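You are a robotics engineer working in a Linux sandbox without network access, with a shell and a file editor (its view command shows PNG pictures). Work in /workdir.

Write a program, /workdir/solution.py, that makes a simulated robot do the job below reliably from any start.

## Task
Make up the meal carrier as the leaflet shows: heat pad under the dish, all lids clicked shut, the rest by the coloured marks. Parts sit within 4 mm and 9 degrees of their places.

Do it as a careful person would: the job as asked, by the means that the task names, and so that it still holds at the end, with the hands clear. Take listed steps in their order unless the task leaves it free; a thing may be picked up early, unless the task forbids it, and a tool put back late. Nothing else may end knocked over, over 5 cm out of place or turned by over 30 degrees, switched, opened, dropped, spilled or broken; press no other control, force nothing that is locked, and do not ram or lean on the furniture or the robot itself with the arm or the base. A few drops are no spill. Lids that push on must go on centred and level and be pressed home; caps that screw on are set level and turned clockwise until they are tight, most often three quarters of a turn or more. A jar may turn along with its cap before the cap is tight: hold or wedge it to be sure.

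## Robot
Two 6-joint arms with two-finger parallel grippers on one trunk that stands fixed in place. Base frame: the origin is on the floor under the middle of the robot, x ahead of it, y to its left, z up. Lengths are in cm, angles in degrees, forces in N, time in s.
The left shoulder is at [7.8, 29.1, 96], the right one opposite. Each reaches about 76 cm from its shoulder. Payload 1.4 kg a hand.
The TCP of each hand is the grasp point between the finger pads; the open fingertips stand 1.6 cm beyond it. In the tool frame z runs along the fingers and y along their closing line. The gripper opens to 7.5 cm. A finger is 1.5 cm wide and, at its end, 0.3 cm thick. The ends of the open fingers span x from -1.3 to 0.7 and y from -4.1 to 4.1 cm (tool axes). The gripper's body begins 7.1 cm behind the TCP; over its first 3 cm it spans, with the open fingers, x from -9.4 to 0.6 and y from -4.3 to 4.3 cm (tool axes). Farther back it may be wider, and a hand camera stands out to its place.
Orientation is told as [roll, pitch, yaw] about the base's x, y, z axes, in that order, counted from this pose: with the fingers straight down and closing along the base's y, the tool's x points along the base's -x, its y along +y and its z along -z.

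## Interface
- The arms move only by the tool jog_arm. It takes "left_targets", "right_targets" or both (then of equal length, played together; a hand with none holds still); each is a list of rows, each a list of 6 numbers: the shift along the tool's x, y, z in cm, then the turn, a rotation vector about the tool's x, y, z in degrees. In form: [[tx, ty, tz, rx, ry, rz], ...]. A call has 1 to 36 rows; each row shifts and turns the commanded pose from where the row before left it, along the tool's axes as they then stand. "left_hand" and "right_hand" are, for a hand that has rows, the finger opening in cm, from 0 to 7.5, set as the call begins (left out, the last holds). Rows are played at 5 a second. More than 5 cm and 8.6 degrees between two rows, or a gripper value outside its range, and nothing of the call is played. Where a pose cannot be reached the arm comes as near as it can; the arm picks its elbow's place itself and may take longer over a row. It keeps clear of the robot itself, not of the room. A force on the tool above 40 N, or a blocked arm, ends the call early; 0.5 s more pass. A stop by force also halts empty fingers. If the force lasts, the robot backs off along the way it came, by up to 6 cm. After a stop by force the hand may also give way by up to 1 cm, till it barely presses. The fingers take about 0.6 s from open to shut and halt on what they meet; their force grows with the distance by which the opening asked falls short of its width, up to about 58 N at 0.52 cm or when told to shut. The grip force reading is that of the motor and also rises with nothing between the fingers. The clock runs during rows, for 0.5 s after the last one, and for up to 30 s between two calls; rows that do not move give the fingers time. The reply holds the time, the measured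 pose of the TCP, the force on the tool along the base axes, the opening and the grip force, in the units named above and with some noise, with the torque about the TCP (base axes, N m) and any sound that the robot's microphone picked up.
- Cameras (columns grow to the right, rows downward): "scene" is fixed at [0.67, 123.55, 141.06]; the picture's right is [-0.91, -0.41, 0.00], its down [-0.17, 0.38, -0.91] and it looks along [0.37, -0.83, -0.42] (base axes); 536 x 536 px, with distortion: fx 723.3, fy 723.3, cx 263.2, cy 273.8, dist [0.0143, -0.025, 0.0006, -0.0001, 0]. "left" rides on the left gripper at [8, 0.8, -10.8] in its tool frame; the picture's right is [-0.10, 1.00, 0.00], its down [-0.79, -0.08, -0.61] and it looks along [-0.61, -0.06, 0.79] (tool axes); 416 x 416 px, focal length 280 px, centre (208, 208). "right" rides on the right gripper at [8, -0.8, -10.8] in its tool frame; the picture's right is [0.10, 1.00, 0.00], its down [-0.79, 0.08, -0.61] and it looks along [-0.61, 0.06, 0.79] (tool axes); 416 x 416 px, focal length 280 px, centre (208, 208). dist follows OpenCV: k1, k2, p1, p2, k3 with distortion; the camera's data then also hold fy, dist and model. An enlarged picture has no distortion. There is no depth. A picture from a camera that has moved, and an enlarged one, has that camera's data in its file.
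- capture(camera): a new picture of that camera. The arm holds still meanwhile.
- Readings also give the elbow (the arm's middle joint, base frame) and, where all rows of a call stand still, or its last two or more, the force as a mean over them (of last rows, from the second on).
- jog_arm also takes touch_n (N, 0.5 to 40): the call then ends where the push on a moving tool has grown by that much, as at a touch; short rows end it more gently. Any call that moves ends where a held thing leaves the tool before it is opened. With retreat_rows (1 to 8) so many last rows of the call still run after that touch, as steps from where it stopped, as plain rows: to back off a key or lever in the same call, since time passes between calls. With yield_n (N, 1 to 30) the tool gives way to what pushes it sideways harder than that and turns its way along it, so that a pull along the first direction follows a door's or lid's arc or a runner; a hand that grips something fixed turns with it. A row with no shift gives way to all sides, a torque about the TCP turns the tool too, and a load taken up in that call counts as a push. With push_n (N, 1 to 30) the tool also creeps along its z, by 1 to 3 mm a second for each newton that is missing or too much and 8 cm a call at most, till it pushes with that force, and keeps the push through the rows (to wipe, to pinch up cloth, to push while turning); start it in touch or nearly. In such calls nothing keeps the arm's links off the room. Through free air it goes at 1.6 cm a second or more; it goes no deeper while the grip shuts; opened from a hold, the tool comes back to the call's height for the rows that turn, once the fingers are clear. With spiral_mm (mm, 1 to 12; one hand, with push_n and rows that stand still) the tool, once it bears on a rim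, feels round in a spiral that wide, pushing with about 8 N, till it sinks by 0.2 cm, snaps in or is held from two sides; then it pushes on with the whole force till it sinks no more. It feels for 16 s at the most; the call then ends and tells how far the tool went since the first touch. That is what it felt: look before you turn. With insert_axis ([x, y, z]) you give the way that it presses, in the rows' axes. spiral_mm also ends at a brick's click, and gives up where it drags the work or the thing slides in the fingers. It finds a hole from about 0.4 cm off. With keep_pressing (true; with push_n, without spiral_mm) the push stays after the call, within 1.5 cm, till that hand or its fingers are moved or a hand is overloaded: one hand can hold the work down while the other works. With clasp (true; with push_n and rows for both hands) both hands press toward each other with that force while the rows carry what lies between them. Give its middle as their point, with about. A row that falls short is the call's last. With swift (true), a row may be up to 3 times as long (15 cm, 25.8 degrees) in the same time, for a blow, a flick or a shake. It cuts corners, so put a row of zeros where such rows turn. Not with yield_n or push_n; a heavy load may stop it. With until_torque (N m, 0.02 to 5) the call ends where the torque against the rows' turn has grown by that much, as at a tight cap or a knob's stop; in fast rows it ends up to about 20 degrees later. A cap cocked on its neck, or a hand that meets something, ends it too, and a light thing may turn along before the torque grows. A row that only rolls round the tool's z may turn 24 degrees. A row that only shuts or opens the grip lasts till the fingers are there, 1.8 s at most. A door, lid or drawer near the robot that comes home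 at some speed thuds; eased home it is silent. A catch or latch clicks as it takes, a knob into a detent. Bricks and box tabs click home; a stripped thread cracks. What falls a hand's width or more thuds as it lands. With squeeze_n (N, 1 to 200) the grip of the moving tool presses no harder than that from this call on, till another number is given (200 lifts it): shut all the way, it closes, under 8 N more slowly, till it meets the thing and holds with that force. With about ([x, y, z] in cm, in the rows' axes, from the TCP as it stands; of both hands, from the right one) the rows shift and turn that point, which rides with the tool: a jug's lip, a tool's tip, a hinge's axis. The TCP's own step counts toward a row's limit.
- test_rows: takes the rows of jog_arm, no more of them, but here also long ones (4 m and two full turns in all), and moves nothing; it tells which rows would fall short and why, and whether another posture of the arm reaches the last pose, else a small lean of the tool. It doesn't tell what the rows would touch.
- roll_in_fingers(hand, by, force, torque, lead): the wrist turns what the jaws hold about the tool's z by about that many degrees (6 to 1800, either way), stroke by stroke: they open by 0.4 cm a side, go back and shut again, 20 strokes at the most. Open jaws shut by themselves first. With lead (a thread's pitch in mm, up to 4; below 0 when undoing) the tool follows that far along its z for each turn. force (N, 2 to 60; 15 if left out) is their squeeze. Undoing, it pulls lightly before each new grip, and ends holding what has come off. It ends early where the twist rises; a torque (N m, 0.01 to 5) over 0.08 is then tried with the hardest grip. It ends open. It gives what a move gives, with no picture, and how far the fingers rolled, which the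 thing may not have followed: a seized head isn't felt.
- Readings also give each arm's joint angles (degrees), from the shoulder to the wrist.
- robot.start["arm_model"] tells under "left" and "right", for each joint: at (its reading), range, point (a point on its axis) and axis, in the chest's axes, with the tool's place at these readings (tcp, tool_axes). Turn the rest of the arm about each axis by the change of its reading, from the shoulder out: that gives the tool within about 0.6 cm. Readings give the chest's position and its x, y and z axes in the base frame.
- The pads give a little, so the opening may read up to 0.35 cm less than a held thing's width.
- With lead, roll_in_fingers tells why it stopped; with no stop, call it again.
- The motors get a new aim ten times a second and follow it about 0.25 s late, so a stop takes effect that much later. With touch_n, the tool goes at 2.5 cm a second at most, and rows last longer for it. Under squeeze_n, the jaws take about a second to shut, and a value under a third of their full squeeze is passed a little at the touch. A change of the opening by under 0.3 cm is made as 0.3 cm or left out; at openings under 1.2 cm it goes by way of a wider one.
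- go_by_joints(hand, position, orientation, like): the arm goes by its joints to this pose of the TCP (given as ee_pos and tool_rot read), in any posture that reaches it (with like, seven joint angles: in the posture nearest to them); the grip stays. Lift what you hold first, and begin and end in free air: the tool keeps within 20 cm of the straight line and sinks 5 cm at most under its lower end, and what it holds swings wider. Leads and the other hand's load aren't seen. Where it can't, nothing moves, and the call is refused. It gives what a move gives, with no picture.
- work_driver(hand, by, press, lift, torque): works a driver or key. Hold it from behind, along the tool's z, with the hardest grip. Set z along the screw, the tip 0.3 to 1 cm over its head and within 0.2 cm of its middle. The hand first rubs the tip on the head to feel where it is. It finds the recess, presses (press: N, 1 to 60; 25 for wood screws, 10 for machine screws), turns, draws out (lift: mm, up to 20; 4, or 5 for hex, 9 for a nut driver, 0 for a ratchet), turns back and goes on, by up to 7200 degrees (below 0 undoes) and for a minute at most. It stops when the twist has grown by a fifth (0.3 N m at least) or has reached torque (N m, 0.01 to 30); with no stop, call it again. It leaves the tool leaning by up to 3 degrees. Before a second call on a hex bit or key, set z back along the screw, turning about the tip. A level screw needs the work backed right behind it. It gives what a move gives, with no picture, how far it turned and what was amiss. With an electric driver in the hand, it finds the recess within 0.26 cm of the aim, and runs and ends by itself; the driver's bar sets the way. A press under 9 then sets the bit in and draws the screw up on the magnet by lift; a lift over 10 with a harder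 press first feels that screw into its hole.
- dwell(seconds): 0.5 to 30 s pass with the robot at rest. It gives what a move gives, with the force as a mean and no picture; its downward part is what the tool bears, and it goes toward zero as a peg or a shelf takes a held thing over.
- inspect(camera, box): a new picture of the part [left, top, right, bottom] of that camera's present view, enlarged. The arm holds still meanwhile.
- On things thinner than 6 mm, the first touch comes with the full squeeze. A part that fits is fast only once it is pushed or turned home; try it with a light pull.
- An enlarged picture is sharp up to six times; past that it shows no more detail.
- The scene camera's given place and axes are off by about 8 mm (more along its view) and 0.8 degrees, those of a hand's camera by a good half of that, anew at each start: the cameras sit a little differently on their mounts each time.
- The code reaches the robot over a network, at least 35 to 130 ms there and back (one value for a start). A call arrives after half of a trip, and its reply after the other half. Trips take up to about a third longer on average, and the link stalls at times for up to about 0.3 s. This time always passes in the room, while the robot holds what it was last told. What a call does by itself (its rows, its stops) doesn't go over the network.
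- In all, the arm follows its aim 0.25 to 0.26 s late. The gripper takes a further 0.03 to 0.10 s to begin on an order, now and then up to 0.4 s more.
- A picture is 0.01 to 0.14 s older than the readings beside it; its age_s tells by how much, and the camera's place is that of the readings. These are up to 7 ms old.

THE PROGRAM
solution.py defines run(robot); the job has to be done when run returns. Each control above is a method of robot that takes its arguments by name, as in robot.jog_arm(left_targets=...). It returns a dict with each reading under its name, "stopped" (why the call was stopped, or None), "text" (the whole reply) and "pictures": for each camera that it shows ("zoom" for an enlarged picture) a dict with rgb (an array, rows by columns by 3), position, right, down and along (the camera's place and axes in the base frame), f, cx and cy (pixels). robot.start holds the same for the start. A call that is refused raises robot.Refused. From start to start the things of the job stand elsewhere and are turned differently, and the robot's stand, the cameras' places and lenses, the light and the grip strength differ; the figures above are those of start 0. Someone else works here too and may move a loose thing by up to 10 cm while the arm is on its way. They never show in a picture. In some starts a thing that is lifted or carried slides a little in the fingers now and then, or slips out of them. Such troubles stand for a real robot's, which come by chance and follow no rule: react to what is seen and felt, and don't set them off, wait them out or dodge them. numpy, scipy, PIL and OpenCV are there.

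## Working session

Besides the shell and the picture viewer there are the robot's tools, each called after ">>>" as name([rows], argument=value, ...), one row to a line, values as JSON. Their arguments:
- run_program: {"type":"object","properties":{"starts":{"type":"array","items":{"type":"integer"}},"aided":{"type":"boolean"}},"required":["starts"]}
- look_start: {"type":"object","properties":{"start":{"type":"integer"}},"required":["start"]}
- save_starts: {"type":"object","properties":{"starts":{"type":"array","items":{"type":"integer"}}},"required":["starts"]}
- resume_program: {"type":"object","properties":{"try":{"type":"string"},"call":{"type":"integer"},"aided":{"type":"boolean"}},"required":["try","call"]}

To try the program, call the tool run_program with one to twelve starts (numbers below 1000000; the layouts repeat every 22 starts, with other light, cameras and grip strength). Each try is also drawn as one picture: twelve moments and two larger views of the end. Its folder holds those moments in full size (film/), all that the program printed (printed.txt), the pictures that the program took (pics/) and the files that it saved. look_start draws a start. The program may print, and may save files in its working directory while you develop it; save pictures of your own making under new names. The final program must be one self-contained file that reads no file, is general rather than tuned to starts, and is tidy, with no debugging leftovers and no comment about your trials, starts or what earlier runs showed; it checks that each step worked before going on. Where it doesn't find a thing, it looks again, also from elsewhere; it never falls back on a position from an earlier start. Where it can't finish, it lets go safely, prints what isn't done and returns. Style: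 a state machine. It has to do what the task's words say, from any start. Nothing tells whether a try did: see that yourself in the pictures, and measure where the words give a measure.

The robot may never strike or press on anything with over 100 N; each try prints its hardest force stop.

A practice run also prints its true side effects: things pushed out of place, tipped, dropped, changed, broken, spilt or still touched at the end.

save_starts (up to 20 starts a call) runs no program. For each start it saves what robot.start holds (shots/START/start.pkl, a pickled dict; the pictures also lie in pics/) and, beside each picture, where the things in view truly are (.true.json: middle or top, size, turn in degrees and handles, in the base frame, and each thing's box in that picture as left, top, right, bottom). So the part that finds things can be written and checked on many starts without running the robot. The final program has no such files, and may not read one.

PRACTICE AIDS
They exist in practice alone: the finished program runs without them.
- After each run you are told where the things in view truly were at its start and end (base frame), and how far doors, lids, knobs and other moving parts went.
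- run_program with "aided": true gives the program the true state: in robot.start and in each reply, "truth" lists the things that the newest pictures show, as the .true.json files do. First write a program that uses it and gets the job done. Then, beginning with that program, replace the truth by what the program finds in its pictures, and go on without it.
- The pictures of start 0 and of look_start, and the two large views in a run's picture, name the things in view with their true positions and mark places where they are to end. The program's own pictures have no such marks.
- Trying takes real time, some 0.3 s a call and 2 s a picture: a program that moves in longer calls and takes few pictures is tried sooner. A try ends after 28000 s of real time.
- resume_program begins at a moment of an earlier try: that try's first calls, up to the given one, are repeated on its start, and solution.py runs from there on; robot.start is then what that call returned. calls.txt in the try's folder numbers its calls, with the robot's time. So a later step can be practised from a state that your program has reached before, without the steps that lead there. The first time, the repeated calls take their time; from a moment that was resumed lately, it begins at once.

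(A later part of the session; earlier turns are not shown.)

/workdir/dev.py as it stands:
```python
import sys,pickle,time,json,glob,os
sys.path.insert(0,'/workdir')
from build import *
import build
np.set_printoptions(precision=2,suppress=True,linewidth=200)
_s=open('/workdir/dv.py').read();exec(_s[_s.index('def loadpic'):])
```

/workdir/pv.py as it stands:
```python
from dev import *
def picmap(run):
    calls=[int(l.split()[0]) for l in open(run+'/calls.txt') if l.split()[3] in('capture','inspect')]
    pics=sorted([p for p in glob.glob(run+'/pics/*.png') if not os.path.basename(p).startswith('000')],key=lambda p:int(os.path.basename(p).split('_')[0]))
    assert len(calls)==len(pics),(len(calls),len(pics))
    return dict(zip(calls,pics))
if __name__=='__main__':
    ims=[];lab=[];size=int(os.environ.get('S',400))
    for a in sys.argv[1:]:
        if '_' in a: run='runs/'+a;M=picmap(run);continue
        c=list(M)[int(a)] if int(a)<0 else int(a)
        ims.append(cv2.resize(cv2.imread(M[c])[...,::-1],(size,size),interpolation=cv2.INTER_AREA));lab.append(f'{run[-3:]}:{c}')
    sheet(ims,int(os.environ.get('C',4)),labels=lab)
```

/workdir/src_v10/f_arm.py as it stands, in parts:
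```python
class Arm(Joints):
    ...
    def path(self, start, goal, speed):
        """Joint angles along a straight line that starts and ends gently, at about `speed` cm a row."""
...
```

>>> run_program(starts=[160,161,162,163,164,165,166,167,168,169,170,171], aided=false)

```text
start 160: the program ran to its end; ended at 1518 s after 852 calls; force stops 0; side effects: none; picture: runs/050_start160/film.png
truly, at the start (base frame, cm): meal carrier middle [51.8, 5.4, 77.8], turned -91.0 degrees; heat pad middle [63.8, 33.1, 77.2], turned -91.0 degrees; dinner dish middle [43.1, 33.5, 78.7], turned -91.0 degrees; finger roll middle [62.2, 45.5, 78.4], turned -91.0 degrees; easy grip fork middle [46.8, 48.2, 77.4], turned -1.0 degrees; easy grip spoon middle [46.7, 43.0, 77.4], turned -1.0 degrees; soup pot middle [48.9, -27.6, 78.9], turned -91.0 degrees; pea pot middle [48.8, -35.9, 78.9], turned -91.0 degrees; custard pot middle [49.0, -19.3, 78.9], turned -91.0 degrees; feeding cup middle [57.1, -36.0, 80.4], turned -91.0 degrees; drinking straw middle [64.5, -36.8, 83.1], turned -91.0 degrees; butter portion middle [56.5, -18.7, 77.3], turned -91.0 degrees; jam portion middle [63.3, -18.8, 77.3], turned -91.0 degrees; little salt pot middle [60.4, -22.9, 78.6], turned -91.0 degrees; little pepper pot middle [64.6, -26.0, 78.6], turned -91.0 degrees; diet peg middle [64.6, -31.3, 78.3], turned -91.0 degrees
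truly, at the end (base frame, cm): meal carrier middle [51.8, 5.4, 77.8], turned -91.0 degrees; dinner dish middle [51.1, 15.6, 80.5], turned -91.0 degrees; finger roll middle [50.7, 4.8, 80.4], turned -90.0 degrees; easy grip fork middle [42.3, 14.3, 79.8], turned -91.0 degrees; easy grip spoon middle [42.1, -3.4, 79.8], turned -91.0 degrees; soup pot middle [60.8, 18.7, 79.9], turned -28.0 degrees; pea pot middle [60.7, 10.5, 79.9], turned -41.0 degrees; custard pot middle [60.7, 2.4, 79.9], turned -56.0 degrees; feeding cup middle [60.5, -7.2, 81.0], turned -66.0 degrees; drinking straw middle [60.5, -7.1, 84.2], turned -66.0 degrees; butter portion middle [53.4, -2.9, 79.7], turned -96.0 degrees; jam portion middle [48.0, -2.7, 79.7], turned -101.0 degrees; little salt pot middle [54.7, -9.4, 80.2], turned -94.0 degrees; little pepper pot middle [50.9, -9.4, 80.2], turned -63.0 degrees; diet peg middle [46.8, -9.3, 79.7], turned -61.0 degrees; dish lid middle [51.1, 15.6, 83.6], turned 90.0 degrees
The carrier is made up.

start 161: the program ran to its end; ended at 1136 s after 664 calls; force stops 0; side effects: none; picture: runs/050_start161/film.png
truly, at the start (base frame, cm): meal carrier middle [48.2, 8.9, 77.8], turned -91.0 degrees; heat pad middle [60.3, 36.6, 77.2], turned -91.0 degrees; dinner dish middle [39.6, 37.1, 78.7], turned -91.0 degrees; finger roll middle [58.7, 49.0, 78.4], turned -91.0 degrees; easy grip fork middle [43.2, 51.7, 77.4], turned -1.0 degrees; easy grip spoon middle [43.2, 46.5, 77.4], turned -1.0 degrees; soup pot middle [45.4, -24.1, 78.9], turned -91.0 degrees; pea pot middle [45.3, -32.4, 78.9], turned -91.0 degrees; custard pot middle [45.5, -15.8, 78.9], turned -91.0 degrees; feeding cup middle [53.6, -32.5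, 80.4], turned -91.0 degrees; drinking straw middle [61.0, -33.2, 83.1], turned -91.0 degrees; butter portion middle [53.0, -15.2, 77.3], turned -91.0 degrees; jam portion middle [59.8, -15.2, 77.3], turned -91.0 degrees; little salt pot middle [56.9, -19.4, 78.6], turned -91.0 degrees; little pepper pot middle [61.0, -22.4, 78.6], turned -91.0 degrees; diet peg middle [61.1, -27.7, 78.3], turned -91.0 degrees
truly, at the end (base frame, cm): meal carrier middle [48.2, 8.9, 77.8], turned -91.0 degrees; dinner dish middle [47.4, 19.2, 80.5], turned -91.0 degrees; finger roll middle [47.2, 8.2, 80.4], turned -91.0 degrees; easy grip fork middle [38.7, 17.8, 79.8], turned -91.0 degrees; easy grip spoon middle [38.4, 0.1, 79.8], turned -90.0 degrees; soup pot middle [57.3, 22.2, 79.9], turned -25.0 degrees; pea pot middle [57.2, 14.0, 79.9], turned -35.0 degrees; custard pot middle [57.2, 5.9, 79.9], turned -62.0 degrees; feeding cup middle [57.0, -3.6, 81.0], turned -68.0 degrees; drinking straw middle [56.9, -3.7, 84.2], turned -51.0 degrees; butter portion middle [49.9, 0.7, 79.7], turned -97.0 degrees; jam portion middle [44.4, 0.9, 79.7], turned -98.0 degrees; little salt pot middle [51.2, -5.8, 80.2], turned -97.0 degrees; little pepper pot middle [47.3, -5.8, 80.2], turned -70.0 degrees; diet peg middle [43.3, -5.8, 79.7], turned -63.0 degrees; dish lid middle [47.4, 19.2, 83.6], turned 89.0 degrees
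The carrier is made up.

start 162: the program ran to its end; ended at 1115 s after 634 calls; force stops 0; side effects: none; picture: runs/050_start162/film.png
truly, at the start (base frame, cm): meal carrier middle [51.8, 5.4, 77.8], turned -91.0 degrees; heat pad middle [63.8, 33.1, 77.2], turned -91.0 degrees; dinner dish middle [43.1, 33.5, 78.7], turned -91.0 degrees; finger roll middle [62.3, 45.5, 78.4], turned -91.0 degrees; easy grip fork middle [46.8, 48.2, 77.4], turned -1.0 degrees; easy grip spoon middle [46.7, 43.0, 77.4], turned -1.0 degrees; soup pot middle [48.9, -27.6, 78.9], turned -91.0 degrees; pea pot middle [48.8, -35.9, 78.9], turned -91.0 degrees; custard pot middle [49.0, -19.3, 78.9], turned -91.0 degrees; feeding cup middle [57.1, -36.0, 80.4], turned -91.0 degrees; drinking straw middle [64.5, -36.8, 83.1], turned -91.0 degrees; butter portion middle [56.5, -18.7, 77.3], turned -91.0 degrees; jam portion middle [63.3, -18.8, 77.3], turned -91.0 degrees; little salt pot middle [60.4, -23.0, 78.6], turned -91.0 degrees; little pepper pot middle [64.6, -26.0, 78.6], turned -91.0 degrees; diet peg middle [64.6, -31.3, 78.3], turned -91.0 degrees
truly, at the end (base frame, cm): meal carrier middle [51.8, 5.4, 77.8], turned -91.0 degrees; dinner dish middle [51.1, 15.6, 80.5], turned -91.0 degrees; finger roll middle [50.8, 4.7, 80.4], turned -93.0 degrees; easy grip fork middle [42.4, 14.2, 79.8], turned -89.0 degrees; easy grip spoon middle [42.2, -3.5, 79.8], turned -90.0 degrees; soup pot middle [60.9, 18.7, 79.9], turned -32.0 degrees; pea pot middle [60.8, 10.5, 79.9], turned -43.0 degrees; custard pot middle [60.7, 2.3, 79.9], turned -47.0 degrees; feeding cup middle [60.5, -7.2, 81.0], turned -62.0 degrees; drinking straw middle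 [60.5, -7.3, 84.2], turned -62.0 degrees; butter portion middle [53.6, -2.8, 79.7], turned -88.0 degrees; jam portion middle [48.0, -2.8, 79.7], turned -96.0 degrees; little salt pot middle [54.7, -9.4, 80.2], turned -96.0 degrees; little pepper pot middle [50.9, -9.4, 80.2], turned -69.0 degrees; diet peg middle [46.8, -9.3, 79.7], turned -68.0 degrees; dish lid middle [51.1, 15.6, 83.6], turned 89.0 degrees
The carrier is made up.

start 163: the program ran to its end; ended at 1093 s after 617 calls; force stops 0; side effects: none; picture: runs/050_start163/film.png
truly, at the start (base frame, cm): meal carrier middle [48.2, 8.9, 77.8], turned -91.0 degrees; heat pad middle [60.3, 36.6, 77.2], turned -91.0 degrees; dinner dish middle [39.6, 37.1, 78.7], turned -91.0 degrees; finger roll middle [58.7, 49.0, 78.4], turned -91.0 degrees; easy grip fork middle [43.2, 51.7, 77.4], turned -1.0 degrees; easy grip spoon middle [43.2, 46.5, 77.4], turned -1.0 degrees; soup pot middle [45.4, -24.1, 78.9], turned -91.0 degrees; pea pot middle [45.3, -32.4, 78.9], turned -91.0 degrees; custard pot middle [45.5, -15.8, 78.9], turned -91.0 degrees; feeding cup middle [53.6, -32.5, 80.4], turned -91.0 degrees; drinking straw middle [61.0, -33.2, 83.1], turned -91.0 degrees; butter portion middle [53.0, -15.2, 77.3], turned -91.0 degrees; jam portion middle [59.8, -15.2, 77.3], turned -91.0 degrees; little salt pot middle [56.9, -19.4, 78.6], turned -91.0 degrees; little pepper pot middle [61.0, -22.4, 78.6], turned -91.0 degrees; diet peg middle [61.1, -27.7, 78.3], turned -91.0 degrees
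truly, at the end (base frame, cm): meal carrier middle [48.2, 8.9, 77.8], turned -91.0 degrees; dinner dish middle [47.5, 19.2, 80.5], turned -91.0 degrees; finger roll middle [47.2, 8.2, 80.4], turned -91.0 degrees; easy grip fork middle [38.7, 17.7, 79.8], turned -90.0 degrees; easy grip spoon middle [38.6, 0.2, 79.8], turned -90.0 degrees; soup pot middle [57.3, 22.3, 79.9], turned -117.0 degrees; pea pot middle [57.3, 14.2, 79.9], turned -35.0 degrees; custard pot middle [57.1, 5.9, 79.9], turned -64.0 degrees; feeding cup middle [57.0, -3.7, 81.0], turned -61.0 degrees; drinking straw middle [57.0, -3.6, 84.2], turned -57.0 degrees; butter portion middle [50.0, 0.7, 79.7], turned -93.0 degrees; jam portion middle [44.3, 0.8, 79.7], turned -101.0 degrees; little salt pot middle [51.1, -5.9, 80.2], turned -108.0 degrees; little pepper pot middle [47.4, -5.8, 80.2], turned -66.0 degrees; diet peg middle [43.3, -5.8, 79.7], turned -52.0 degrees; dish lid middle [47.5, 19.2, 83.6], turned 89.0 degrees
The carrier is made up.

start 164: the program ran to its end; ended at 1144 s after 633 calls; force stops 0; side effects: none; picture: runs/050_start164/film.png
truly, at the start (base frame, cm): meal carrier middle [51.8, 5.4, 77.8], turned -91.0 degrees; heat pad middle [63.8, 33.1, 77.2], turned -91.0 degrees; dinner dish middle [43.1, 33.5, 78.7], turned -91.0 degrees; finger roll middle [62.2, 45.5, 78.4], turned -91.0 degrees; easy grip fork middle [46.8, 48.2, 77.4], turned -1.0 degrees; easy grip spoon middle [46.7, 43.0, 77.4], turned -1.0 degrees; soup pot middle [48.9, -27.6, 78.9], turned -91.0 degrees; pea pot middle [48.8, -35.9, 78.9], turned -91.0 degrees; custard pot middle [49.0, -19.3, 78.9], turned -91.0 degrees; feeding cup middle [57.1, -36.0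, 80.4], turned -91.0 degrees; drinking straw middle [64.5, -36.8, 83.1], turned -91.0 degrees; butter portion middle [56.5, -18.7, 77.3], turned -91.0 degrees; jam portion middle [63.3, -18.8, 77.3], turned -91.0 degrees; little salt pot middle [60.4, -22.9, 78.6], turned -91.0 degrees; little pepper pot middle [64.6, -26.0, 78.6], turned -91.0 degrees; diet peg middle [64.6, -31.3, 78.3], turned -91.0 degrees
truly, at the end (base frame, cm): meal carrier middle [51.8, 5.4, 77.8], turned -91.0 degrees; heat pad middle [50.7, 15.8, 77.4], turned 89.0 degrees; dinner dish middle [51.1, 15.6, 80.5], turned -91.0 degrees; finger roll middle [50.9, 4.6, 80.4], turned -91.0 degrees; easy grip fork middle [42.2, 14.2, 79.8], turned -90.0 degrees; easy grip spoon middle [42.0, -3.4, 79.8], turned -91.0 degrees; soup pot middle [60.8, 18.8, 79.9], turned -30.0 degrees; pea pot middle [60.8, 10.6, 79.9], turned -36.0 degrees; custard pot middle [60.7, 2.3, 79.9], turned -61.0 degrees; feeding cup middle [60.5, -7.2, 81.0], turned -63.0 degrees; drinking straw middle [60.5, -7.2, 84.2], turned -63.0 degrees; butter portion middle [53.6, -2.9, 79.7], turned -100.0 degrees; jam portion middle [48.0, -2.7, 79.7], turned -98.0 degrees; little salt pot middle [54.7, -9.4, 80.2], turned -100.0 degrees; little pepper pot middle [50.9, -9.4, 80.2], turned -79.0 degrees; diet peg middle [46.9, -9.3, 79.7], turned -79.0 degrees
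The carrier is made up.

start 165: the program ran to its end; ended at 1129 s after 637 calls; force stops 0; side effects: none; picture: runs/050_start165/film.png
truly, at the start (base frame, cm): meal carrier middle [48.2, 8.9, 77.8], turned -91.0 degrees; heat pad middle [60.3, 36.6, 77.2], turned -91.0 degrees; dinner dish middle [39.6, 37.0, 78.7], turned -91.0 degrees; finger roll middle [58.7, 49.0, 78.4], turned -91.0 degrees; easy grip fork middle [43.3, 51.7, 77.4], turned -1.0 degrees; easy grip spoon middle [43.2, 46.5, 77.4], turned -1.0 degrees; soup pot middle [45.4, -24.1, 78.9], turned -91.0 degrees; pea pot middle [45.3, -32.4, 78.9], turned -91.0 degrees; custard pot middle [45.5, -15.8, 78.9], turned -91.0 degrees; feeding cup middle [53.6, -32.5, 80.4], turned -91.0 degrees; drinking straw middle [61.0, -33.3, 83.1], turned -91.0 degrees; butter portion middle [53.0, -15.2, 77.3], turned -91.0 degrees; jam portion middle [59.8, -15.3, 77.3], turned -91.0 degrees; little salt pot middle [56.9, -19.4, 78.6], turned -91.0 degrees; little pepper pot middle [61.0, -22.5, 78.6], turned -91.0 degrees; diet peg middle [61.1, -27.8, 78.3], turned -91.0 degrees
truly, at the end (base frame, cm): meal carrier middle [48.3, 8.9, 77.8], turned -91.0 degrees; heat pad middle [47.2, 19.1, 77.4], turned 89.0 degrees; dinner dish middle [47.6, 19.0, 80.5], turned -91.0 degrees; finger roll middle [47.4, 8.2, 80.4], turned -91.0 degrees; easy grip fork middle [38.7, 17.7, 79.8], turned -90.0 degrees; easy grip spoon middle [38.5, 0.3, 79.8], turned -91.0 degrees; soup pot middle [57.4, 22.2, 79.9], turned -117.0 degrees; pea pot middle [57.3, 14.0, 79.9], turned -33.0 degrees; custard pot middle [56.9, 6.0, 79.9], turned -123.0 degrees; feeding cup middle [57.0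, -3.6, 81.0], turned -58.0 degrees; drinking straw middle [56.9, -3.7, 84.3], turned -55.0 degrees; butter portion middle [50.1, 0.8, 79.7], turned -96.0 degrees; jam portion middle [44.5, 0.9, 79.7], turned -88.0 degrees; little salt pot middle [51.2, -5.9, 80.2], turned -109.0 degrees; little pepper pot middle [47.4, -5.8, 80.2], turned -73.0 degrees; diet peg middle [43.3, -5.8, 79.7], turned -63.0 degrees
The carrier is made up.

start 166: the program ran to its end; ended at 1210 s after 688 calls; force stops 0; side effects: none; picture: runs/050_start166/film.png
truly, at the start (base frame, cm): meal carrier middle [51.8, 5.4, 77.8], turned -91.0 degrees; heat pad middle [63.8, 33.1, 77.2], turned -91.0 degrees; dinner dish middle [43.1, 33.5, 78.7], turned -91.0 degrees; finger roll middle [62.3, 45.5, 78.4], turned -91.0 degrees; easy grip fork middle [46.8, 48.2, 77.4], turned -1.0 degrees; easy grip spoon middle [46.7, 43.0, 77.4], turned -1.0 degrees; soup pot middle [48.9, -27.6, 78.9], turned -91.0 degrees; pea pot middle [48.8, -35.9, 78.9], turned -91.0 degrees; custard pot middle [49.0, -19.3, 78.9], turned -91.0 degrees; feeding cup middle [57.1, -36.0, 80.4], turned -91.0 degrees; drinking straw middle [64.5, -36.8, 83.1], turned -91.0 degrees; butter portion middle [56.5, -18.7, 77.3], turned -91.0 degrees; jam portion middle [63.3, -18.8, 77.3], turned -91.0 degrees; little salt pot middle [60.4, -23.0, 78.6], turned -91.0 degrees; little pepper pot middle [64.6, -26.0, 78.6], turned -91.0 degrees; diet peg middle [64.6, -31.3, 78.3], turned -91.0 degrees
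truly, at the end (base frame, cm): meal carrier middle [51.8, 5.4, 77.8], turned -91.0 degrees; dinner dish middle [51.1, 15.6, 80.5], turned -91.0 degrees; finger roll middle [50.7, 4.8, 80.4], turned -90.0 degrees; easy grip fork middle [42.3, 14.2, 79.8], turned -90.0 degrees; easy grip spoon middle [42.0, -3.3, 79.8], turned -92.0 degrees; soup pot middle [60.8, 18.9, 79.9], turned -33.0 degrees; pea pot middle [60.8, 10.6, 79.9], turned -42.0 degrees; custard pot middle [60.7, 2.3, 79.9], turned -55.0 degrees; feeding cup middle [60.5, -7.1, 81.0], turned -66.0 degrees; drinking straw middle [60.6, -7.2, 84.2], turned -59.0 degrees; butter portion middle [53.6, -2.8, 79.7], turned -100.0 degrees; jam portion middle [48.0, -2.7, 79.7], turned -103.0 degrees; little salt pot middle [54.7, -9.4, 80.2], turned -102.0 degrees; little pepper pot middle [50.9, -9.4, 80.2], turned -68.0 degrees; diet peg middle [46.9, -9.3, 79.7], turned -62.0 degrees; dish lid middle [51.1, 15.6, 83.6], turned 89.0 degrees
The carrier is made up.

start 167: the program ran to its end; ended at 1176 s after 645 calls; force stops 0; side effects: none; picture: runs/050_start167/film.png
truly, at the start (base frame, cm): meal carrier middle [48.2, 8.9, 77.8], turned -91.0 degrees; heat pad middle [60.3, 36.6, 77.2], turned -91.0 degrees; dinner dish middle [39.6, 37.1, 78.7], turned -91.0 degrees; finger roll middle [58.7, 49.0, 78.4], turned -91.0 degrees; easy grip fork middle [43.2, 51.7, 77.4], turned -1.0 degrees; easy grip spoon middle [43.2, 46.5, 77.4], turned -1.0 degrees; soup pot middle [45.4, -24.1, 78.9], turned -91.0 degrees; pea pot middle [45.3, -32.4, 78.9], turned -91.0 degrees; custard pot middle [45.5, -15.8, 78.9], turned -91.0 degrees; feeding cup middle [53.6, -32.5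, 80.4], turned -91.0 degrees; drinking straw middle [61.0, -33.2, 83.1], turned -91.0 degrees; butter portion middle [53.0, -15.2, 77.3], turned -91.0 degrees; jam portion middle [59.8, -15.2, 77.3], turned -91.0 degrees; little salt pot middle [56.9, -19.4, 78.6], turned -91.0 degrees; little pepper pot middle [61.0, -22.4, 78.6], turned -91.0 degrees; diet peg middle [61.1, -27.7, 78.3], turned -91.0 degrees
truly, at the end (base frame, cm): meal carrier middle [48.1, 9.1, 77.8], turned -91.0 degrees; dinner dish middle [47.5, 19.2, 80.5], turned -91.0 degrees; finger roll middle [47.1, 8.5, 80.4], turned -91.0 degrees; easy grip fork middle [38.8, 18.0, 79.8], turned -91.0 degrees; easy grip spoon middle [38.1, 0.6, 79.8], turned -90.0 degrees; soup pot middle [57.3, 22.3, 79.9], turned -23.0 degrees; pea pot middle [57.2, 14.2, 79.9], turned 15.0 degrees; custard pot middle [57.0, 6.1, 79.9], turned -65.0 degrees; feeding cup middle [56.7, -3.6, 81.0], turned -56.0 degrees; drinking straw middle [56.8, -3.6, 84.2], turned -58.0 degrees; butter portion middle [49.9, 0.9, 79.7], turned -101.0 degrees; jam portion middle [44.2, 1.1, 79.7], turned -69.0 degrees; little salt pot middle [50.8, -5.7, 80.2], turned -108.0 degrees; little pepper pot middle [47.1, -5.7, 80.2], turned -76.0 degrees; diet peg middle [43.1, -5.5, 79.7], turned -81.0 degrees; dish lid middle [47.5, 19.2, 83.6], turned 89.0 degrees
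The carrier is made up.

start 168: the program ran to its end; ended at 1486 s after 844 calls; force stops 0; side effects: none; picture: runs/050_start168/film.png
truly, at the start (base frame, cm): meal carrier middle [51.8, 5.4, 77.8], turned -91.0 degrees; heat pad middle [63.8, 33.1, 77.2], turned -91.0 degrees; dinner dish middle [43.1, 33.5, 78.7], turned -91.0 degrees; finger roll middle [62.2, 45.5, 78.4], turned -91.0 degrees; easy grip fork middle [46.8, 48.2, 77.4], turned -1.0 degrees; easy grip spoon middle [46.7, 43.0, 77.4], turned -1.0 degrees; soup pot middle [48.9, -27.6, 78.9], turned -91.0 degrees; pea pot middle [48.8, -35.9, 78.9], turned -91.0 degrees; custard pot middle [49.0, -19.3, 78.9], turned -91.0 degrees; feeding cup middle [57.1, -36.0, 80.4], turned -91.0 degrees; drinking straw middle [64.5, -36.8, 83.1], turned -91.0 degrees; butter portion middle [56.5, -18.7, 77.3], turned -91.0 degrees; jam portion middle [63.3, -18.8, 77.3], turned -91.0 degrees; little salt pot middle [60.4, -22.9, 78.6], turned -91.0 degrees; little pepper pot middle [64.6, -26.0, 78.6], turned -91.0 degrees; diet peg middle [64.6, -31.3, 78.3], turned -91.0 degrees
truly, at the end (base frame, cm): meal carrier middle [51.8, 5.4, 77.8], turned -91.0 degrees; dinner dish middle [51.0, 15.5, 80.5], turned -91.0 degrees; finger roll middle [51.0, 4.6, 80.4], turned -91.0 degrees; easy grip fork middle [42.4, 14.1, 79.8], turned -90.0 degrees; easy grip spoon middle [42.1, -3.5, 79.8], turned -90.0 degrees; soup pot middle [60.7, 18.7, 79.9], turned -23.0 degrees; pea pot middle [60.8, 10.5, 79.9], turned -113.0 degrees; custard pot middle [60.6, 2.4, 79.9], turned -84.0 degrees; feeding cup middle [60.5, -7.1, 81.0], turned -59.0 degrees; drinking straw middle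 [60.4, -7.1, 84.3], turned -67.0 degrees; butter portion middle [53.6, -2.7, 79.7], turned -87.0 degrees; jam portion middle [48.0, -2.7, 79.7], turned -97.0 degrees; little salt pot middle [54.7, -9.4, 80.2], turned -107.0 degrees; little pepper pot middle [50.7, -9.4, 80.2], turned -65.0 degrees; diet peg middle [46.7, -9.3, 79.7], turned -63.0 degrees; dish lid middle [51.0, 15.5, 83.6], turned 90.0 degrees
The carrier is made up.

start 169: the program ran to its end; ended at 1190 s after 677 calls; force stops 0; side effects: none; picture: runs/050_start169/film.png
truly, at the start (base frame, cm): meal carrier middle [48.2, 8.9, 77.8], turned -91.0 degrees; heat pad middle [60.3, 36.6, 77.2], turned -91.0 degrees; dinner dish middle [39.6, 37.1, 78.7], turned -91.0 degrees; finger roll middle [58.7, 49.0, 78.4], turned -91.0 degrees; easy grip fork middle [43.2, 51.7, 77.4], turned -1.0 degrees; easy grip spoon middle [43.2, 46.5, 77.4], turned -1.0 degrees; soup pot middle [45.4, -24.1, 78.9], turned -91.0 degrees; pea pot middle [45.3, -32.4, 78.9], turned -91.0 degrees; custard pot middle [45.5, -15.8, 78.9], turned -91.0 degrees; feeding cup middle [53.6, -32.5, 80.4], turned -91.0 degrees; drinking straw middle [61.0, -33.2, 83.1], turned -91.0 degrees; butter portion middle [53.0, -15.2, 77.3], turned -91.0 degrees; jam portion middle [59.8, -15.2, 77.3], turned -91.0 degrees; little salt pot middle [56.9, -19.4, 78.6], turned -91.0 degrees; little pepper pot middle [61.0, -22.4, 78.6], turned -91.0 degrees; diet peg middle [61.1, -27.7, 78.3], turned -91.0 degrees
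truly, at the end (base frame, cm): meal carrier middle [48.2, 8.9, 77.8], turned -91.0 degrees; heat pad middle [47.2, 19.2, 77.4], turned 89.0 degrees; dinner dish middle [47.5, 19.1, 80.5], turned -91.0 degrees; finger roll middle [47.3, 8.2, 80.4], turned -90.0 degrees; easy grip fork middle [38.7, 17.8, 79.8], turned -90.0 degrees; easy grip spoon middle [38.6, 0.1, 79.8], turned -90.0 degrees; soup pot middle [57.3, 22.3, 79.9], turned -123.0 degrees; pea pot middle [57.1, 14.0, 79.9], turned -18.0 degrees; custard pot middle [57.1, 5.8, 79.9], turned -63.0 degrees; feeding cup middle [57.0, -3.6, 81.0], turned -59.0 degrees; drinking straw middle [57.0, -3.6, 84.2], turned -53.0 degrees; butter portion middle [50.0, 0.8, 79.7], turned -101.0 degrees; jam portion middle [44.4, 0.8, 79.7], turned -88.0 degrees; little salt pot middle [50.9, -5.9, 80.2], turned -106.0 degrees; little pepper pot middle [47.3, -5.8, 80.2], turned -55.0 degrees; diet peg middle [43.2, -5.8, 79.7], turned -61.0 degrees
The carrier is made up.

start 170: the program ran to its end; ended at 1161 s after 655 calls; force stops 0; side effects: none; picture: runs/050_start170/film.png
truly, at the start (base frame, cm): meal carrier middle [51.8, 5.4, 77.8], turned -91.0 degrees; heat pad middle [63.8, 33.1, 77.2], turned -91.0 degrees; dinner dish middle [43.1, 33.5, 78.7], turned -91.0 degrees; finger roll middle [62.3, 45.5, 78.4], turned -91.0 degrees; easy grip fork middle [46.8, 48.2, 77.4], turned -1.0 degrees; easy grip spoon middle [46.7, 43.0, 77.4], turned -1.0 degrees; soup pot middle [48.9, -27.6, 78.9], turned -91.0 degrees; pea pot middle [48.8, -35.9, 78.9], turned -91.0 degrees; custard pot middle [49.0, -19.3, 78.9], turned -91.0 degrees; feeding cup middle [57.1, -36.0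, 80.4], turned -91.0 degrees; drinking straw middle [64.5, -36.8, 83.1], turned -91.0 degrees; butter portion middle [56.5, -18.7, 77.3], turned -91.0 degrees; jam portion middle [63.3, -18.8, 77.3], turned -91.0 degrees; little salt pot middle [60.4, -23.0, 78.6], turned -91.0 degrees; little pepper pot middle [64.6, -26.0, 78.6], turned -91.0 degrees; diet peg middle [64.6, -31.3, 78.3], turned -91.0 degrees
truly, at the end (base frame, cm): meal carrier middle [51.8, 5.4, 77.8], turned -91.0 degrees; dinner dish middle [51.1, 15.7, 80.5], turned -91.0 degrees; finger roll middle [50.8, 4.6, 80.4], turned -91.0 degrees; easy grip fork middle [42.3, 14.3, 79.8], turned -90.0 degrees; easy grip spoon middle [42.1, -3.3, 79.8], turned -90.0 degrees; soup pot middle [60.8, 18.8, 79.9], turned -24.0 degrees; pea pot middle [60.8, 10.5, 79.9], turned -34.0 degrees; custard pot middle [60.6, 2.4, 79.9], turned -56.0 degrees; feeding cup middle [60.5, -7.3, 81.0], turned -67.0 degrees; drinking straw middle [60.5, -7.3, 84.2], turned -68.0 degrees; butter portion middle [53.4, -2.9, 79.7], turned -101.0 degrees; jam portion middle [48.0, -2.7, 79.7], turned -100.0 degrees; little salt pot middle [54.7, -9.5, 80.2], turned -95.0 degrees; little pepper pot middle [50.8, -9.4, 80.2], turned -71.0 degrees; diet peg middle [46.8, -9.3, 79.7], turned -62.0 degrees; dish lid middle [51.1, 15.7, 83.6], turned 89.0 degrees
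The carrier is made up.

start 171: the program ran to its end; ended at 1162 s after 653 calls; force stops 0; side effects: none; picture: runs/050_start171/film.png
truly, at the start (base frame, cm): meal carrier middle [48.2, 8.9, 77.8], turned -91.0 degrees; heat pad middle [60.3, 36.6, 77.2], turned -91.0 degrees; dinner dish middle [39.6, 37.1, 78.7], turned -91.0 degrees; finger roll middle [58.7, 49.0, 78.4], turned -91.0 degrees; easy grip fork middle [43.2, 51.7, 77.4], turned -1.0 degrees; easy grip spoon middle [43.2, 46.5, 77.4], turned -1.0 degrees; soup pot middle [45.4, -24.1, 78.9], turned -91.0 degrees; pea pot middle [45.3, -32.4, 78.9], turned -91.0 degrees; custard pot middle [45.5, -15.8, 78.9], turned -91.0 degrees; feeding cup middle [53.6, -32.5, 80.4], turned -91.0 degrees; drinking straw middle [61.0, -33.2, 83.1], turned -91.0 degrees; butter portion middle [53.0, -15.2, 77.3], turned -91.0 degrees; jam portion middle [59.8, -15.2, 77.3], turned -91.0 degrees; little salt pot middle [56.9, -19.4, 78.6], turned -91.0 degrees; little pepper pot middle [61.0, -22.4, 78.6], turned -91.0 degrees; diet peg middle [61.1, -27.7, 78.3], turned -91.0 degrees
truly, at the end (base frame, cm): meal carrier middle [48.2, 8.9, 77.8], turned -91.0 degrees; dinner dish middle [47.5, 19.1, 80.5], turned -91.0 degrees; finger roll middle [47.3, 8.4, 80.4], turned -90.0 degrees; easy grip fork middle [38.7, 17.8, 79.8], turned -90.0 degrees; easy grip spoon middle [38.5, 0.2, 79.8], turned -90.0 degrees; soup pot middle [57.3, 22.4, 79.9], turned -62.0 degrees; pea pot middle [57.2, 14.2, 79.9], turned -33.0 degrees; custard pot middle [56.8, 5.9, 79.9], turned -71.0 degrees; feeding cup middle [57.0, -3.6, 81.0], turned -57.0 degrees; drinking straw middle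 [57.0, -3.6, 84.2], turned -58.0 degrees; butter portion middle [49.9, 0.6, 79.7], turned -96.0 degrees; jam portion middle [44.4, 0.9, 79.7], turned -98.0 degrees; little salt pot middle [51.1, -5.8, 80.2], turned -96.0 degrees; little pepper pot middle [47.2, -6.0, 80.2], turned -55.0 degrees; diet peg middle [43.2, -5.9, 79.7], turned -58.0 degrees; dish lid middle [47.5, 19.1, 83.6], turned 89.0 degrees
The carrier is made up.
```

```bash
cd /workdir && grep -n go_by_joints runs/050_*/calls.txt; A=""; for s in 160 161 162 163 164 165; do A="$A 050_start$s -5 -2"; done; S=400 C=4 python3 pv.py $A && cp pics/m.png pics/end050a.png; A=""; for s in 166 167 168 169 170 171; do A="$A 050_start$s -5 -2"; done; S=400 C=4 python3 pv.py $A && cp pics/m.png pics/end050b.png
python3 - <<'E'
# per run: one letter per picture; a lone hand picture = approach/lift/search, Z = hand picture + zoom
from pv import picmap
import os,glob
for r in sorted(glob.glob('runs/048_*')+glob.glob('runs/050_*')):
    M=list(picmap(r).items());k=[os.path.basename(p).split('_')[1][0] for c,p in M]
    i0=k.index('z')+1;s='';i=i0
    while i<len(k):
        if i+1<len(k) and k[i+1]=='z': s+='.';i+=2
        else:
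            s+=(f' {M[i][0]}' if s.endswith('.') or not s else '')+k[i];i+=1
    print(r[-3:],s)
E
```

```text
runs/050_start165/calls.txt:187:187 347.6 s go_by_joints
runs/050_start168/calls.txt:347:347 615.9 s go_by_joints
148  65ll..... 111ll... 135ll... 161rr... 185ll... 215rr. 236ll... 262rr. 281ll..... 323rr... 345rr... 374ll... 396ll... 422rr..... 479rr... 498rr... 521ll... 544rr... 575rr... 598rr... 627ll... 655ll... 682lllrrr
149  67ll... 105ll... 128ll... 161rr... 192ll... 214rr. 232ll... 255ll... 276rr... 300rr... 328ll... 349ll... 374rr... 413rr... 434rr... 456ll... 483rr... 507rr... 527rr... 555ll... 577ll... 599llllll
150  65ll... 89ll... 115ll... 137rr... 164rr... 190rr. 208ll... 229rr. 249ll... 280rr... 309rr... 339ll... 364ll... 391rr... 424rr... 447rr... 476ll... 503rr... 529rr... 553rr... 577ll... 599ll... 620lllrrr
151  65ll..... 106ll... 133ll..... 171rr... 199ll... 225rr. 248ll... 273rr. 293ll... 318rr... 346rr... 374ll... 400ll... 425rr... 466rr... 490rr... 514ll... 543rr... 568rr... 596rr... 627ll... 650ll... 674lllrrr
152  65ll... 89ll... 111ll............ 212lllll....... 279rr... 303rr... 326rr. 343ll... 368rr. 386ll... 411rr... 444rr... 477ll... 500ll... 526rr... 558rr... 584rr... 609ll... 638rr... 663rr... 689rr... 718ll... 741ll... 764lllrrr
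153  65ll... 103ll... 129ll............ 225lllll... 263rr... 288ll... 318rr. 336ll... 359rr. 377ll... 398rr... 424rr... 457ll... 481ll... 508rr... 540rr... 562rr... 588ll... 610rr... 634rr... 657rr... 680ll... 701ll... 723lllrrr
154  65ll..... 106ll... 134ll... 164rr... 187ll... 221rr. 239ll... 265rr. 282ll... 308rr... 330rr... 368ll... 393ll... 414rr... 453rr... 479rrrrrr... 514ll... 539rr... 568rr... 596rr... 621ll... 647ll... 669lllrrr
155  67ll... 98ll... 121ll... 153rr... 183ll..... 228rr. 245ll... 268ll... 296rr... 323lrrrll... 358ll... 382ll... 405rr... 446rr... 469ll... 489ll... 518rr... 543rr... 566rr... 593ll... 612ll... 636llllll
156  65ll... 89ll... 112ll... 138rr... 161ll... 185rr. 202ll... 232ll... 267rr... 296rr... 327ll... 352ll... 378rr... 429rr... 452rr... 473ll... 514rr... 544rr... 567rr... 590ll... 612ll... 633lllrrr
157  65ll... 88ll... 112ll..... 155rr... 181rr... 205rr. 225ll... 250rr. 269ll..... 306rr... 335rr... 358ll... 385ll... 412rr... 450rr... 475rr... 498ll... 523rr... 550rr... 577rr... 600ll... 620ll... 641lllrrr
158  67ll... 90ll... 114ll... 147rr... 178ll... 202rr. 221ll... 251ll... 277rr... 301ll... 328rrrrrrll... 364ll... 387rr... 428rr... 459rr... 487ll... 513rr... 537rr... 559rr... 582ll... 604ll... 629ll... 655llllll
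159  67ll... 101ll... 123ll... 155rr... 187ll... 213rr. 231ll... 254ll... 287rr... 313rr... 342ll... 365ll... 394rr... 435rr... 464rr... 487ll... 512rr... 536rr... 562rr... 593ll... 622ll... 644llllll
160  65ll... 91ll... 119ll............ 212lllll..... 268ll......... 338rr... 364ll... 393rr. 410ll... 433rr. 452ll... 473rr... 495rr... 527rr. 548ll... 573ll... 603rr... 641rr... 662rr... 689ll... 712rr... 736rr... 765rr... 792ll... 816ll... 840lllrrr
161  67ll... 92ll... 125ll... 155rr... 188ll... 219rr. 238ll... 263rr. 282ll... 304rr... 329rr... 357ll... 379ll... 403rr... 452rr... 479rr... 499ll... 522rr... 550rr... 575rr... 604ll... 630ll... 653llllll
162  65ll... 88ll... 108ll... 131rr... 155ll... 184rr. 201ll... 224rr. 247ll... 276rr... 302rr... 326ll... 352ll... 380rr... 413rr... 438rr... 461ll... 500rr... 526rr... 554rr... 580ll... 602ll... 622lllrrr
163  67ll... 89ll... 111ll... 139rr... 170ll... 196rr. 214ll... 238ll... 266rr... 295rr... 326ll... 352ll... 378rr... 412rr... 436rr... 459ll... 487rr... 514rr... 537rr... 561ll... 583ll... 606llllll
164  65ll... 89ll... 116ll... 145rr... 171ll... 201rr. 219ll... 246rr. 264ll... 288rr... 316rr... 344ll... 374ll... 397rr... 431rr... 454rr... 479ll... 503rr... 525rr... 551rr... 576ll... 601ll... 621lllrrr
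165  67ll... 98ll... 123ll... 150rr... 177lllrrrrr... 231rr. 248ll... 272ll... 295rr... 325rr... 359ll... 384ll... 411rr... 442rr... 462rr... 486ll... 511rr... 535rr... 559rr... 581ll... 603ll... 625lllrrr
166  65ll..... 108ll... 130ll... 154rr... 185ll... 214rr. 233ll... 269rr. 287ll... 314rr... 342rr... 370ll... 397ll... 430rr... 470rr... 498rr... 522ll... 545rr... 573rr... 598rr... 622ll... 652ll... 676lllrrr
167  67ll... 89ll... 117ll... 145rr... 173ll..... 211rrrrrr. 238ll... 262rr. 280ll... 305rr... 329rr... 360ll... 386ll... 415rr... 461rr... 480rr... 501ll... 522rr... 545rr... 567rr... 589ll... 612ll... 634llllll
168  65ll... 90ll... 116ll............ 215lllll... 249rr..... 294rr... 317rr. 337llllllllllllllll... 401rr. 418ll... 441rr... 471rr... 504rr. 521ll... 544ll... 575rr....... 639rr... 662rr... 685ll... 715rr... 738rr... 761rr... 788ll... 810ll... 832lllrrr
169  67ll... 100ll... 123ll... 148rr... 179ll... 201rr. 219ll... 245ll... 273rr... 300rr... 333ll... 355ll... 378rr..... 431rrr...... 470rrrrr... 501rr... 521ll... 541rr... 573rr... 595rr... 621ll... 642ll... 665lllrrr
170  65ll... 85ll... 112ll... 140rr... 167ll... 198rr. 215ll... 239rr. 256ll... 280rrrrrr... 316rr... 349ll... 378ll... 404rr... 442rr... 470rr... 494ll... 518rr... 545rr... 571rr... 595ll... 620ll... 643lllrrr
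171  67ll... 98ll... 125ll... 151rr... 175ll... 212rr. 231ll... 256ll... 283rr.... 320r..... 363ll... 386ll... 410rr... 447rr... 475rr... 498ll... 522rr... 547rr... 572rr... 595ll... 617ll... 642llllll
```

View /workdir/pics/end050a.png

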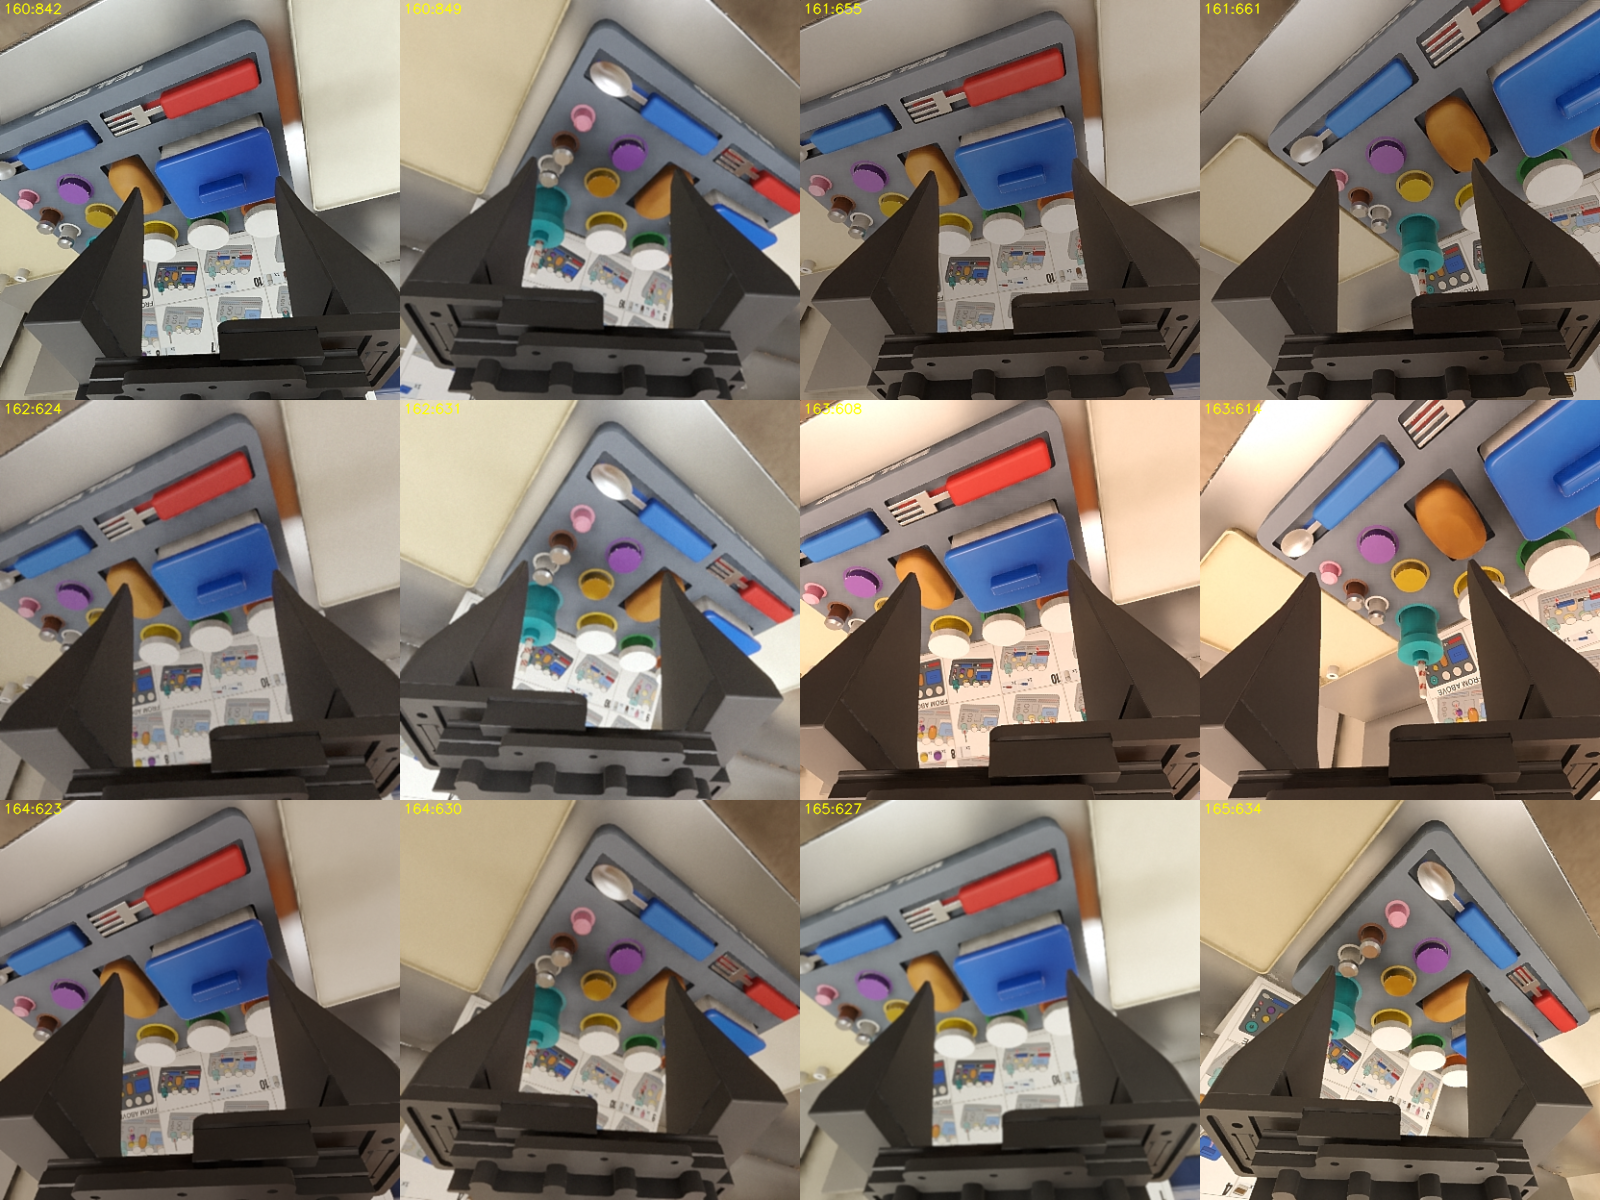

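View /workdir/pics/end050b.png

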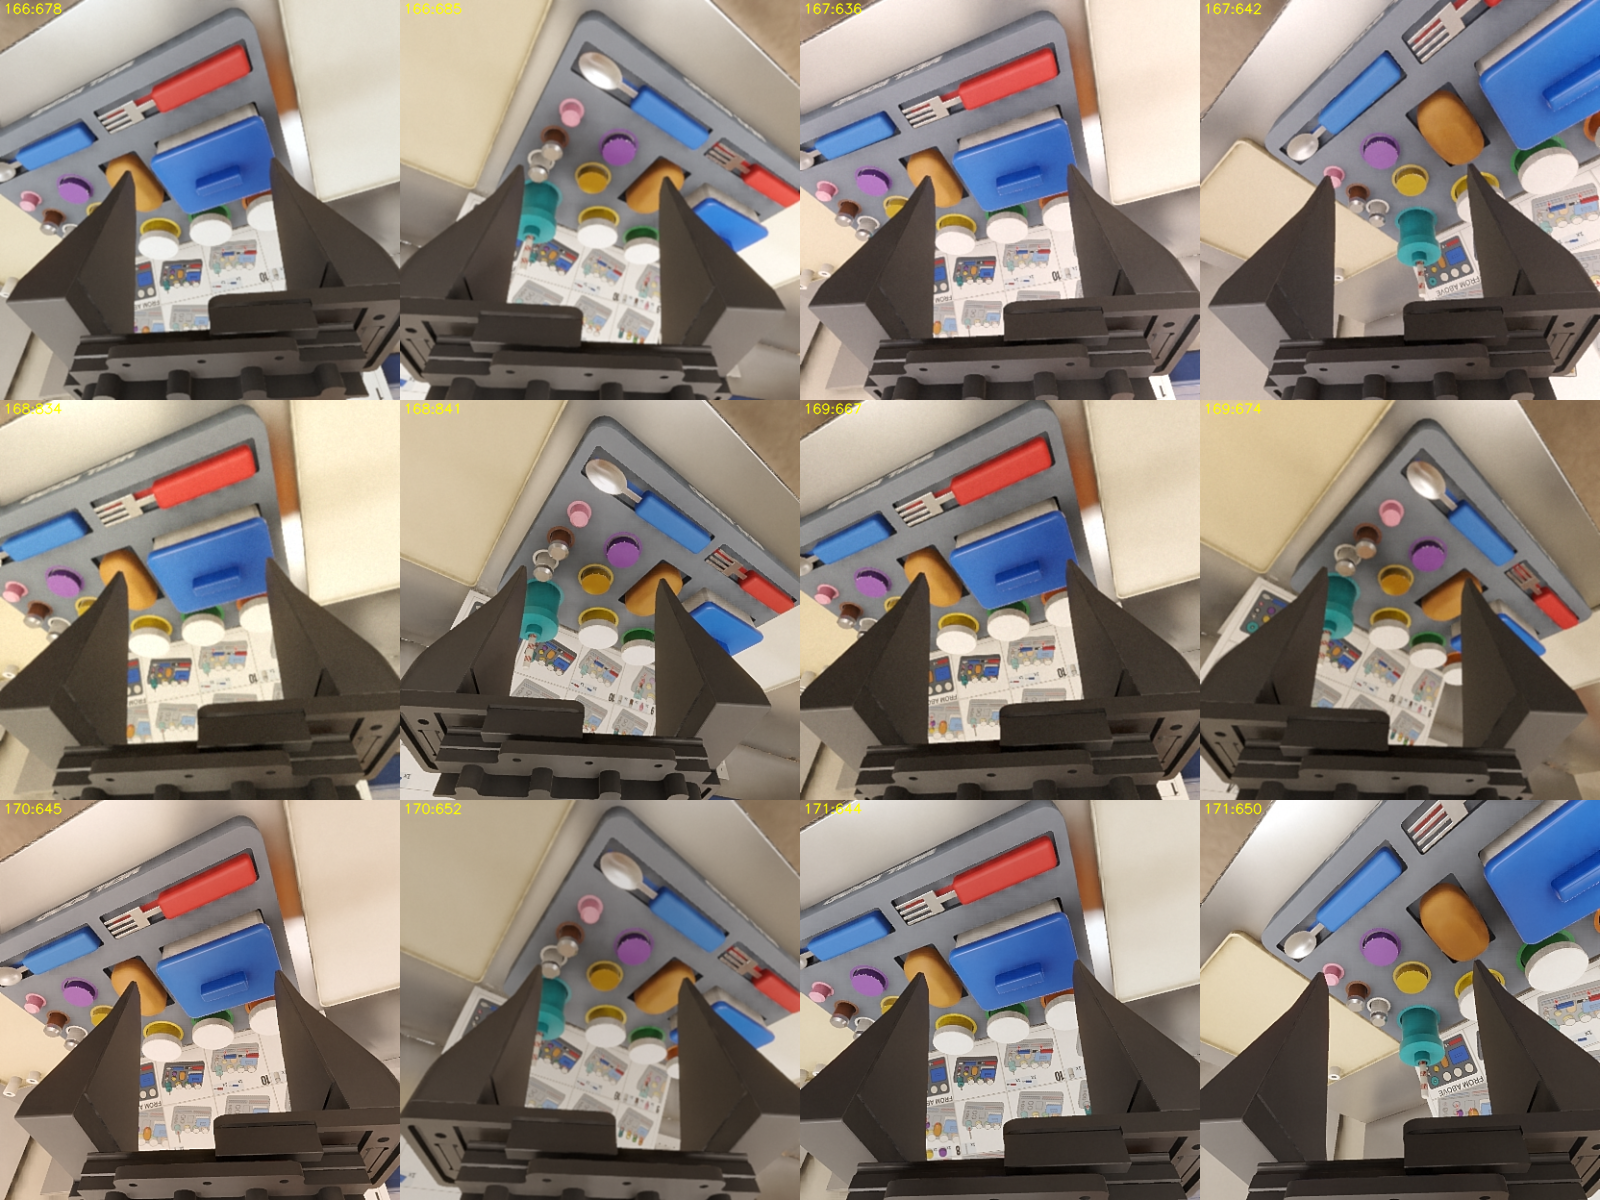

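```bash
cd /workdir && python3 - <<'E'
from pv import picmap
import os
for r,a,b in (('165',170,232),('168',330,402),('169',375,502),('171',280,362),('160',225,338),('167',170,238)):
    M=picmap('runs/050_start'+r)
    print(r,' '.join(f"{c}{os.path.basename(p).split('_')[1][0]}" for c,p in M.items() if a<=c<=b))
E
sed -n 177,192p runs/050_start165/calls.txt | tr '\n' ';'; echo; sed -n 337,352p runs/050_start168/calls.txt | tr '\n' ';'
```

```text
165 173r 174z 177l 179l 184l 194r 196r 198r 200r 206r 208r 209z 220r 221z 228r 229z 231r
168 337l 343l 353l 355l 357l 359l 361l 363l 365l 367l 369l 371l 373l 375l 377l 382l 384l 385z 387l 388z 397l 398z 401r
169 375z 378r 389r 391r 392z 394r 395z 411r 412z 414r 415z 428r 429z 431r 437r 439r 441r 442z 445r 446z 449r 450z 453r 454z 457r 458z 461r 462z 470r 472r 474r 476r 485r 487r 488z 490r 491z 498r 499z 501r
171 280z 283r 290r 292r 293z 295r 296z 310r 311z 313r 314z 320r 323r 324z 329r 330z 343r 344z 349r 350z 359r 360z
160 226l 227z 229l 230z 243l 244z 248l 249z 265l 266z 268l 273l 275l 276z 280l 281z 289l 290z 292l 293z 301l 302z 305l 306z 319l 320z 323l 324z 334l 335z 338r
167 170z 173l 178l 180l 181z 183l 184z 193l 194z 197l 198z 207l 208z 211r 213r 215r 217r 219r 224r 226r 227z 238l
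177 330.9 s capture;178 334.2 s jog_arm;179 334.3 s capture;180 337.6 s jog_arm;181 339.6 s jog_arm;182 340.3 s jog_arm;183 342.5 s jog_arm;184 342.6 s capture;185 345.6 s jog_arm;186 346.8 s jog_arm;187 347.6 s go_by_joints;188 348.8 s jog_arm;189 350.6 s jog_arm;190 351.7 s jog_arm;191 354.7 s jog_arm;192 360.4 s jog_arm;
337 599.3 s capture;338 602.3 s jog_arm;339 603.7 s jog_arm;340 605.6 s jog_arm;341 606.4 s jog_arm;342 608.6 s jog_arm;343 608.7 s capture;344 613.1 s jog_arm;345 614.1 s jog_arm;346 615.1 s jog_arm;347 615.9 s go_by_joints;348 617.1 s jog_arm;349 618.9 s jog_arm;350 620.0 s jog_arm;351 622.8 s jog_arm;352 625.9 s jog_arm;
```

```bash
cd /workdir && S=300 C=6 python3 pv.py 050_start165 179 184 194 200 206 229 050_start168 343 353 361 375 382 398 050_start169 429 437 439 442 462 470 472 485 499 050_start171 311 314 324 344 360 050_start160 249 266 281 335
```

```text
(no output)
```

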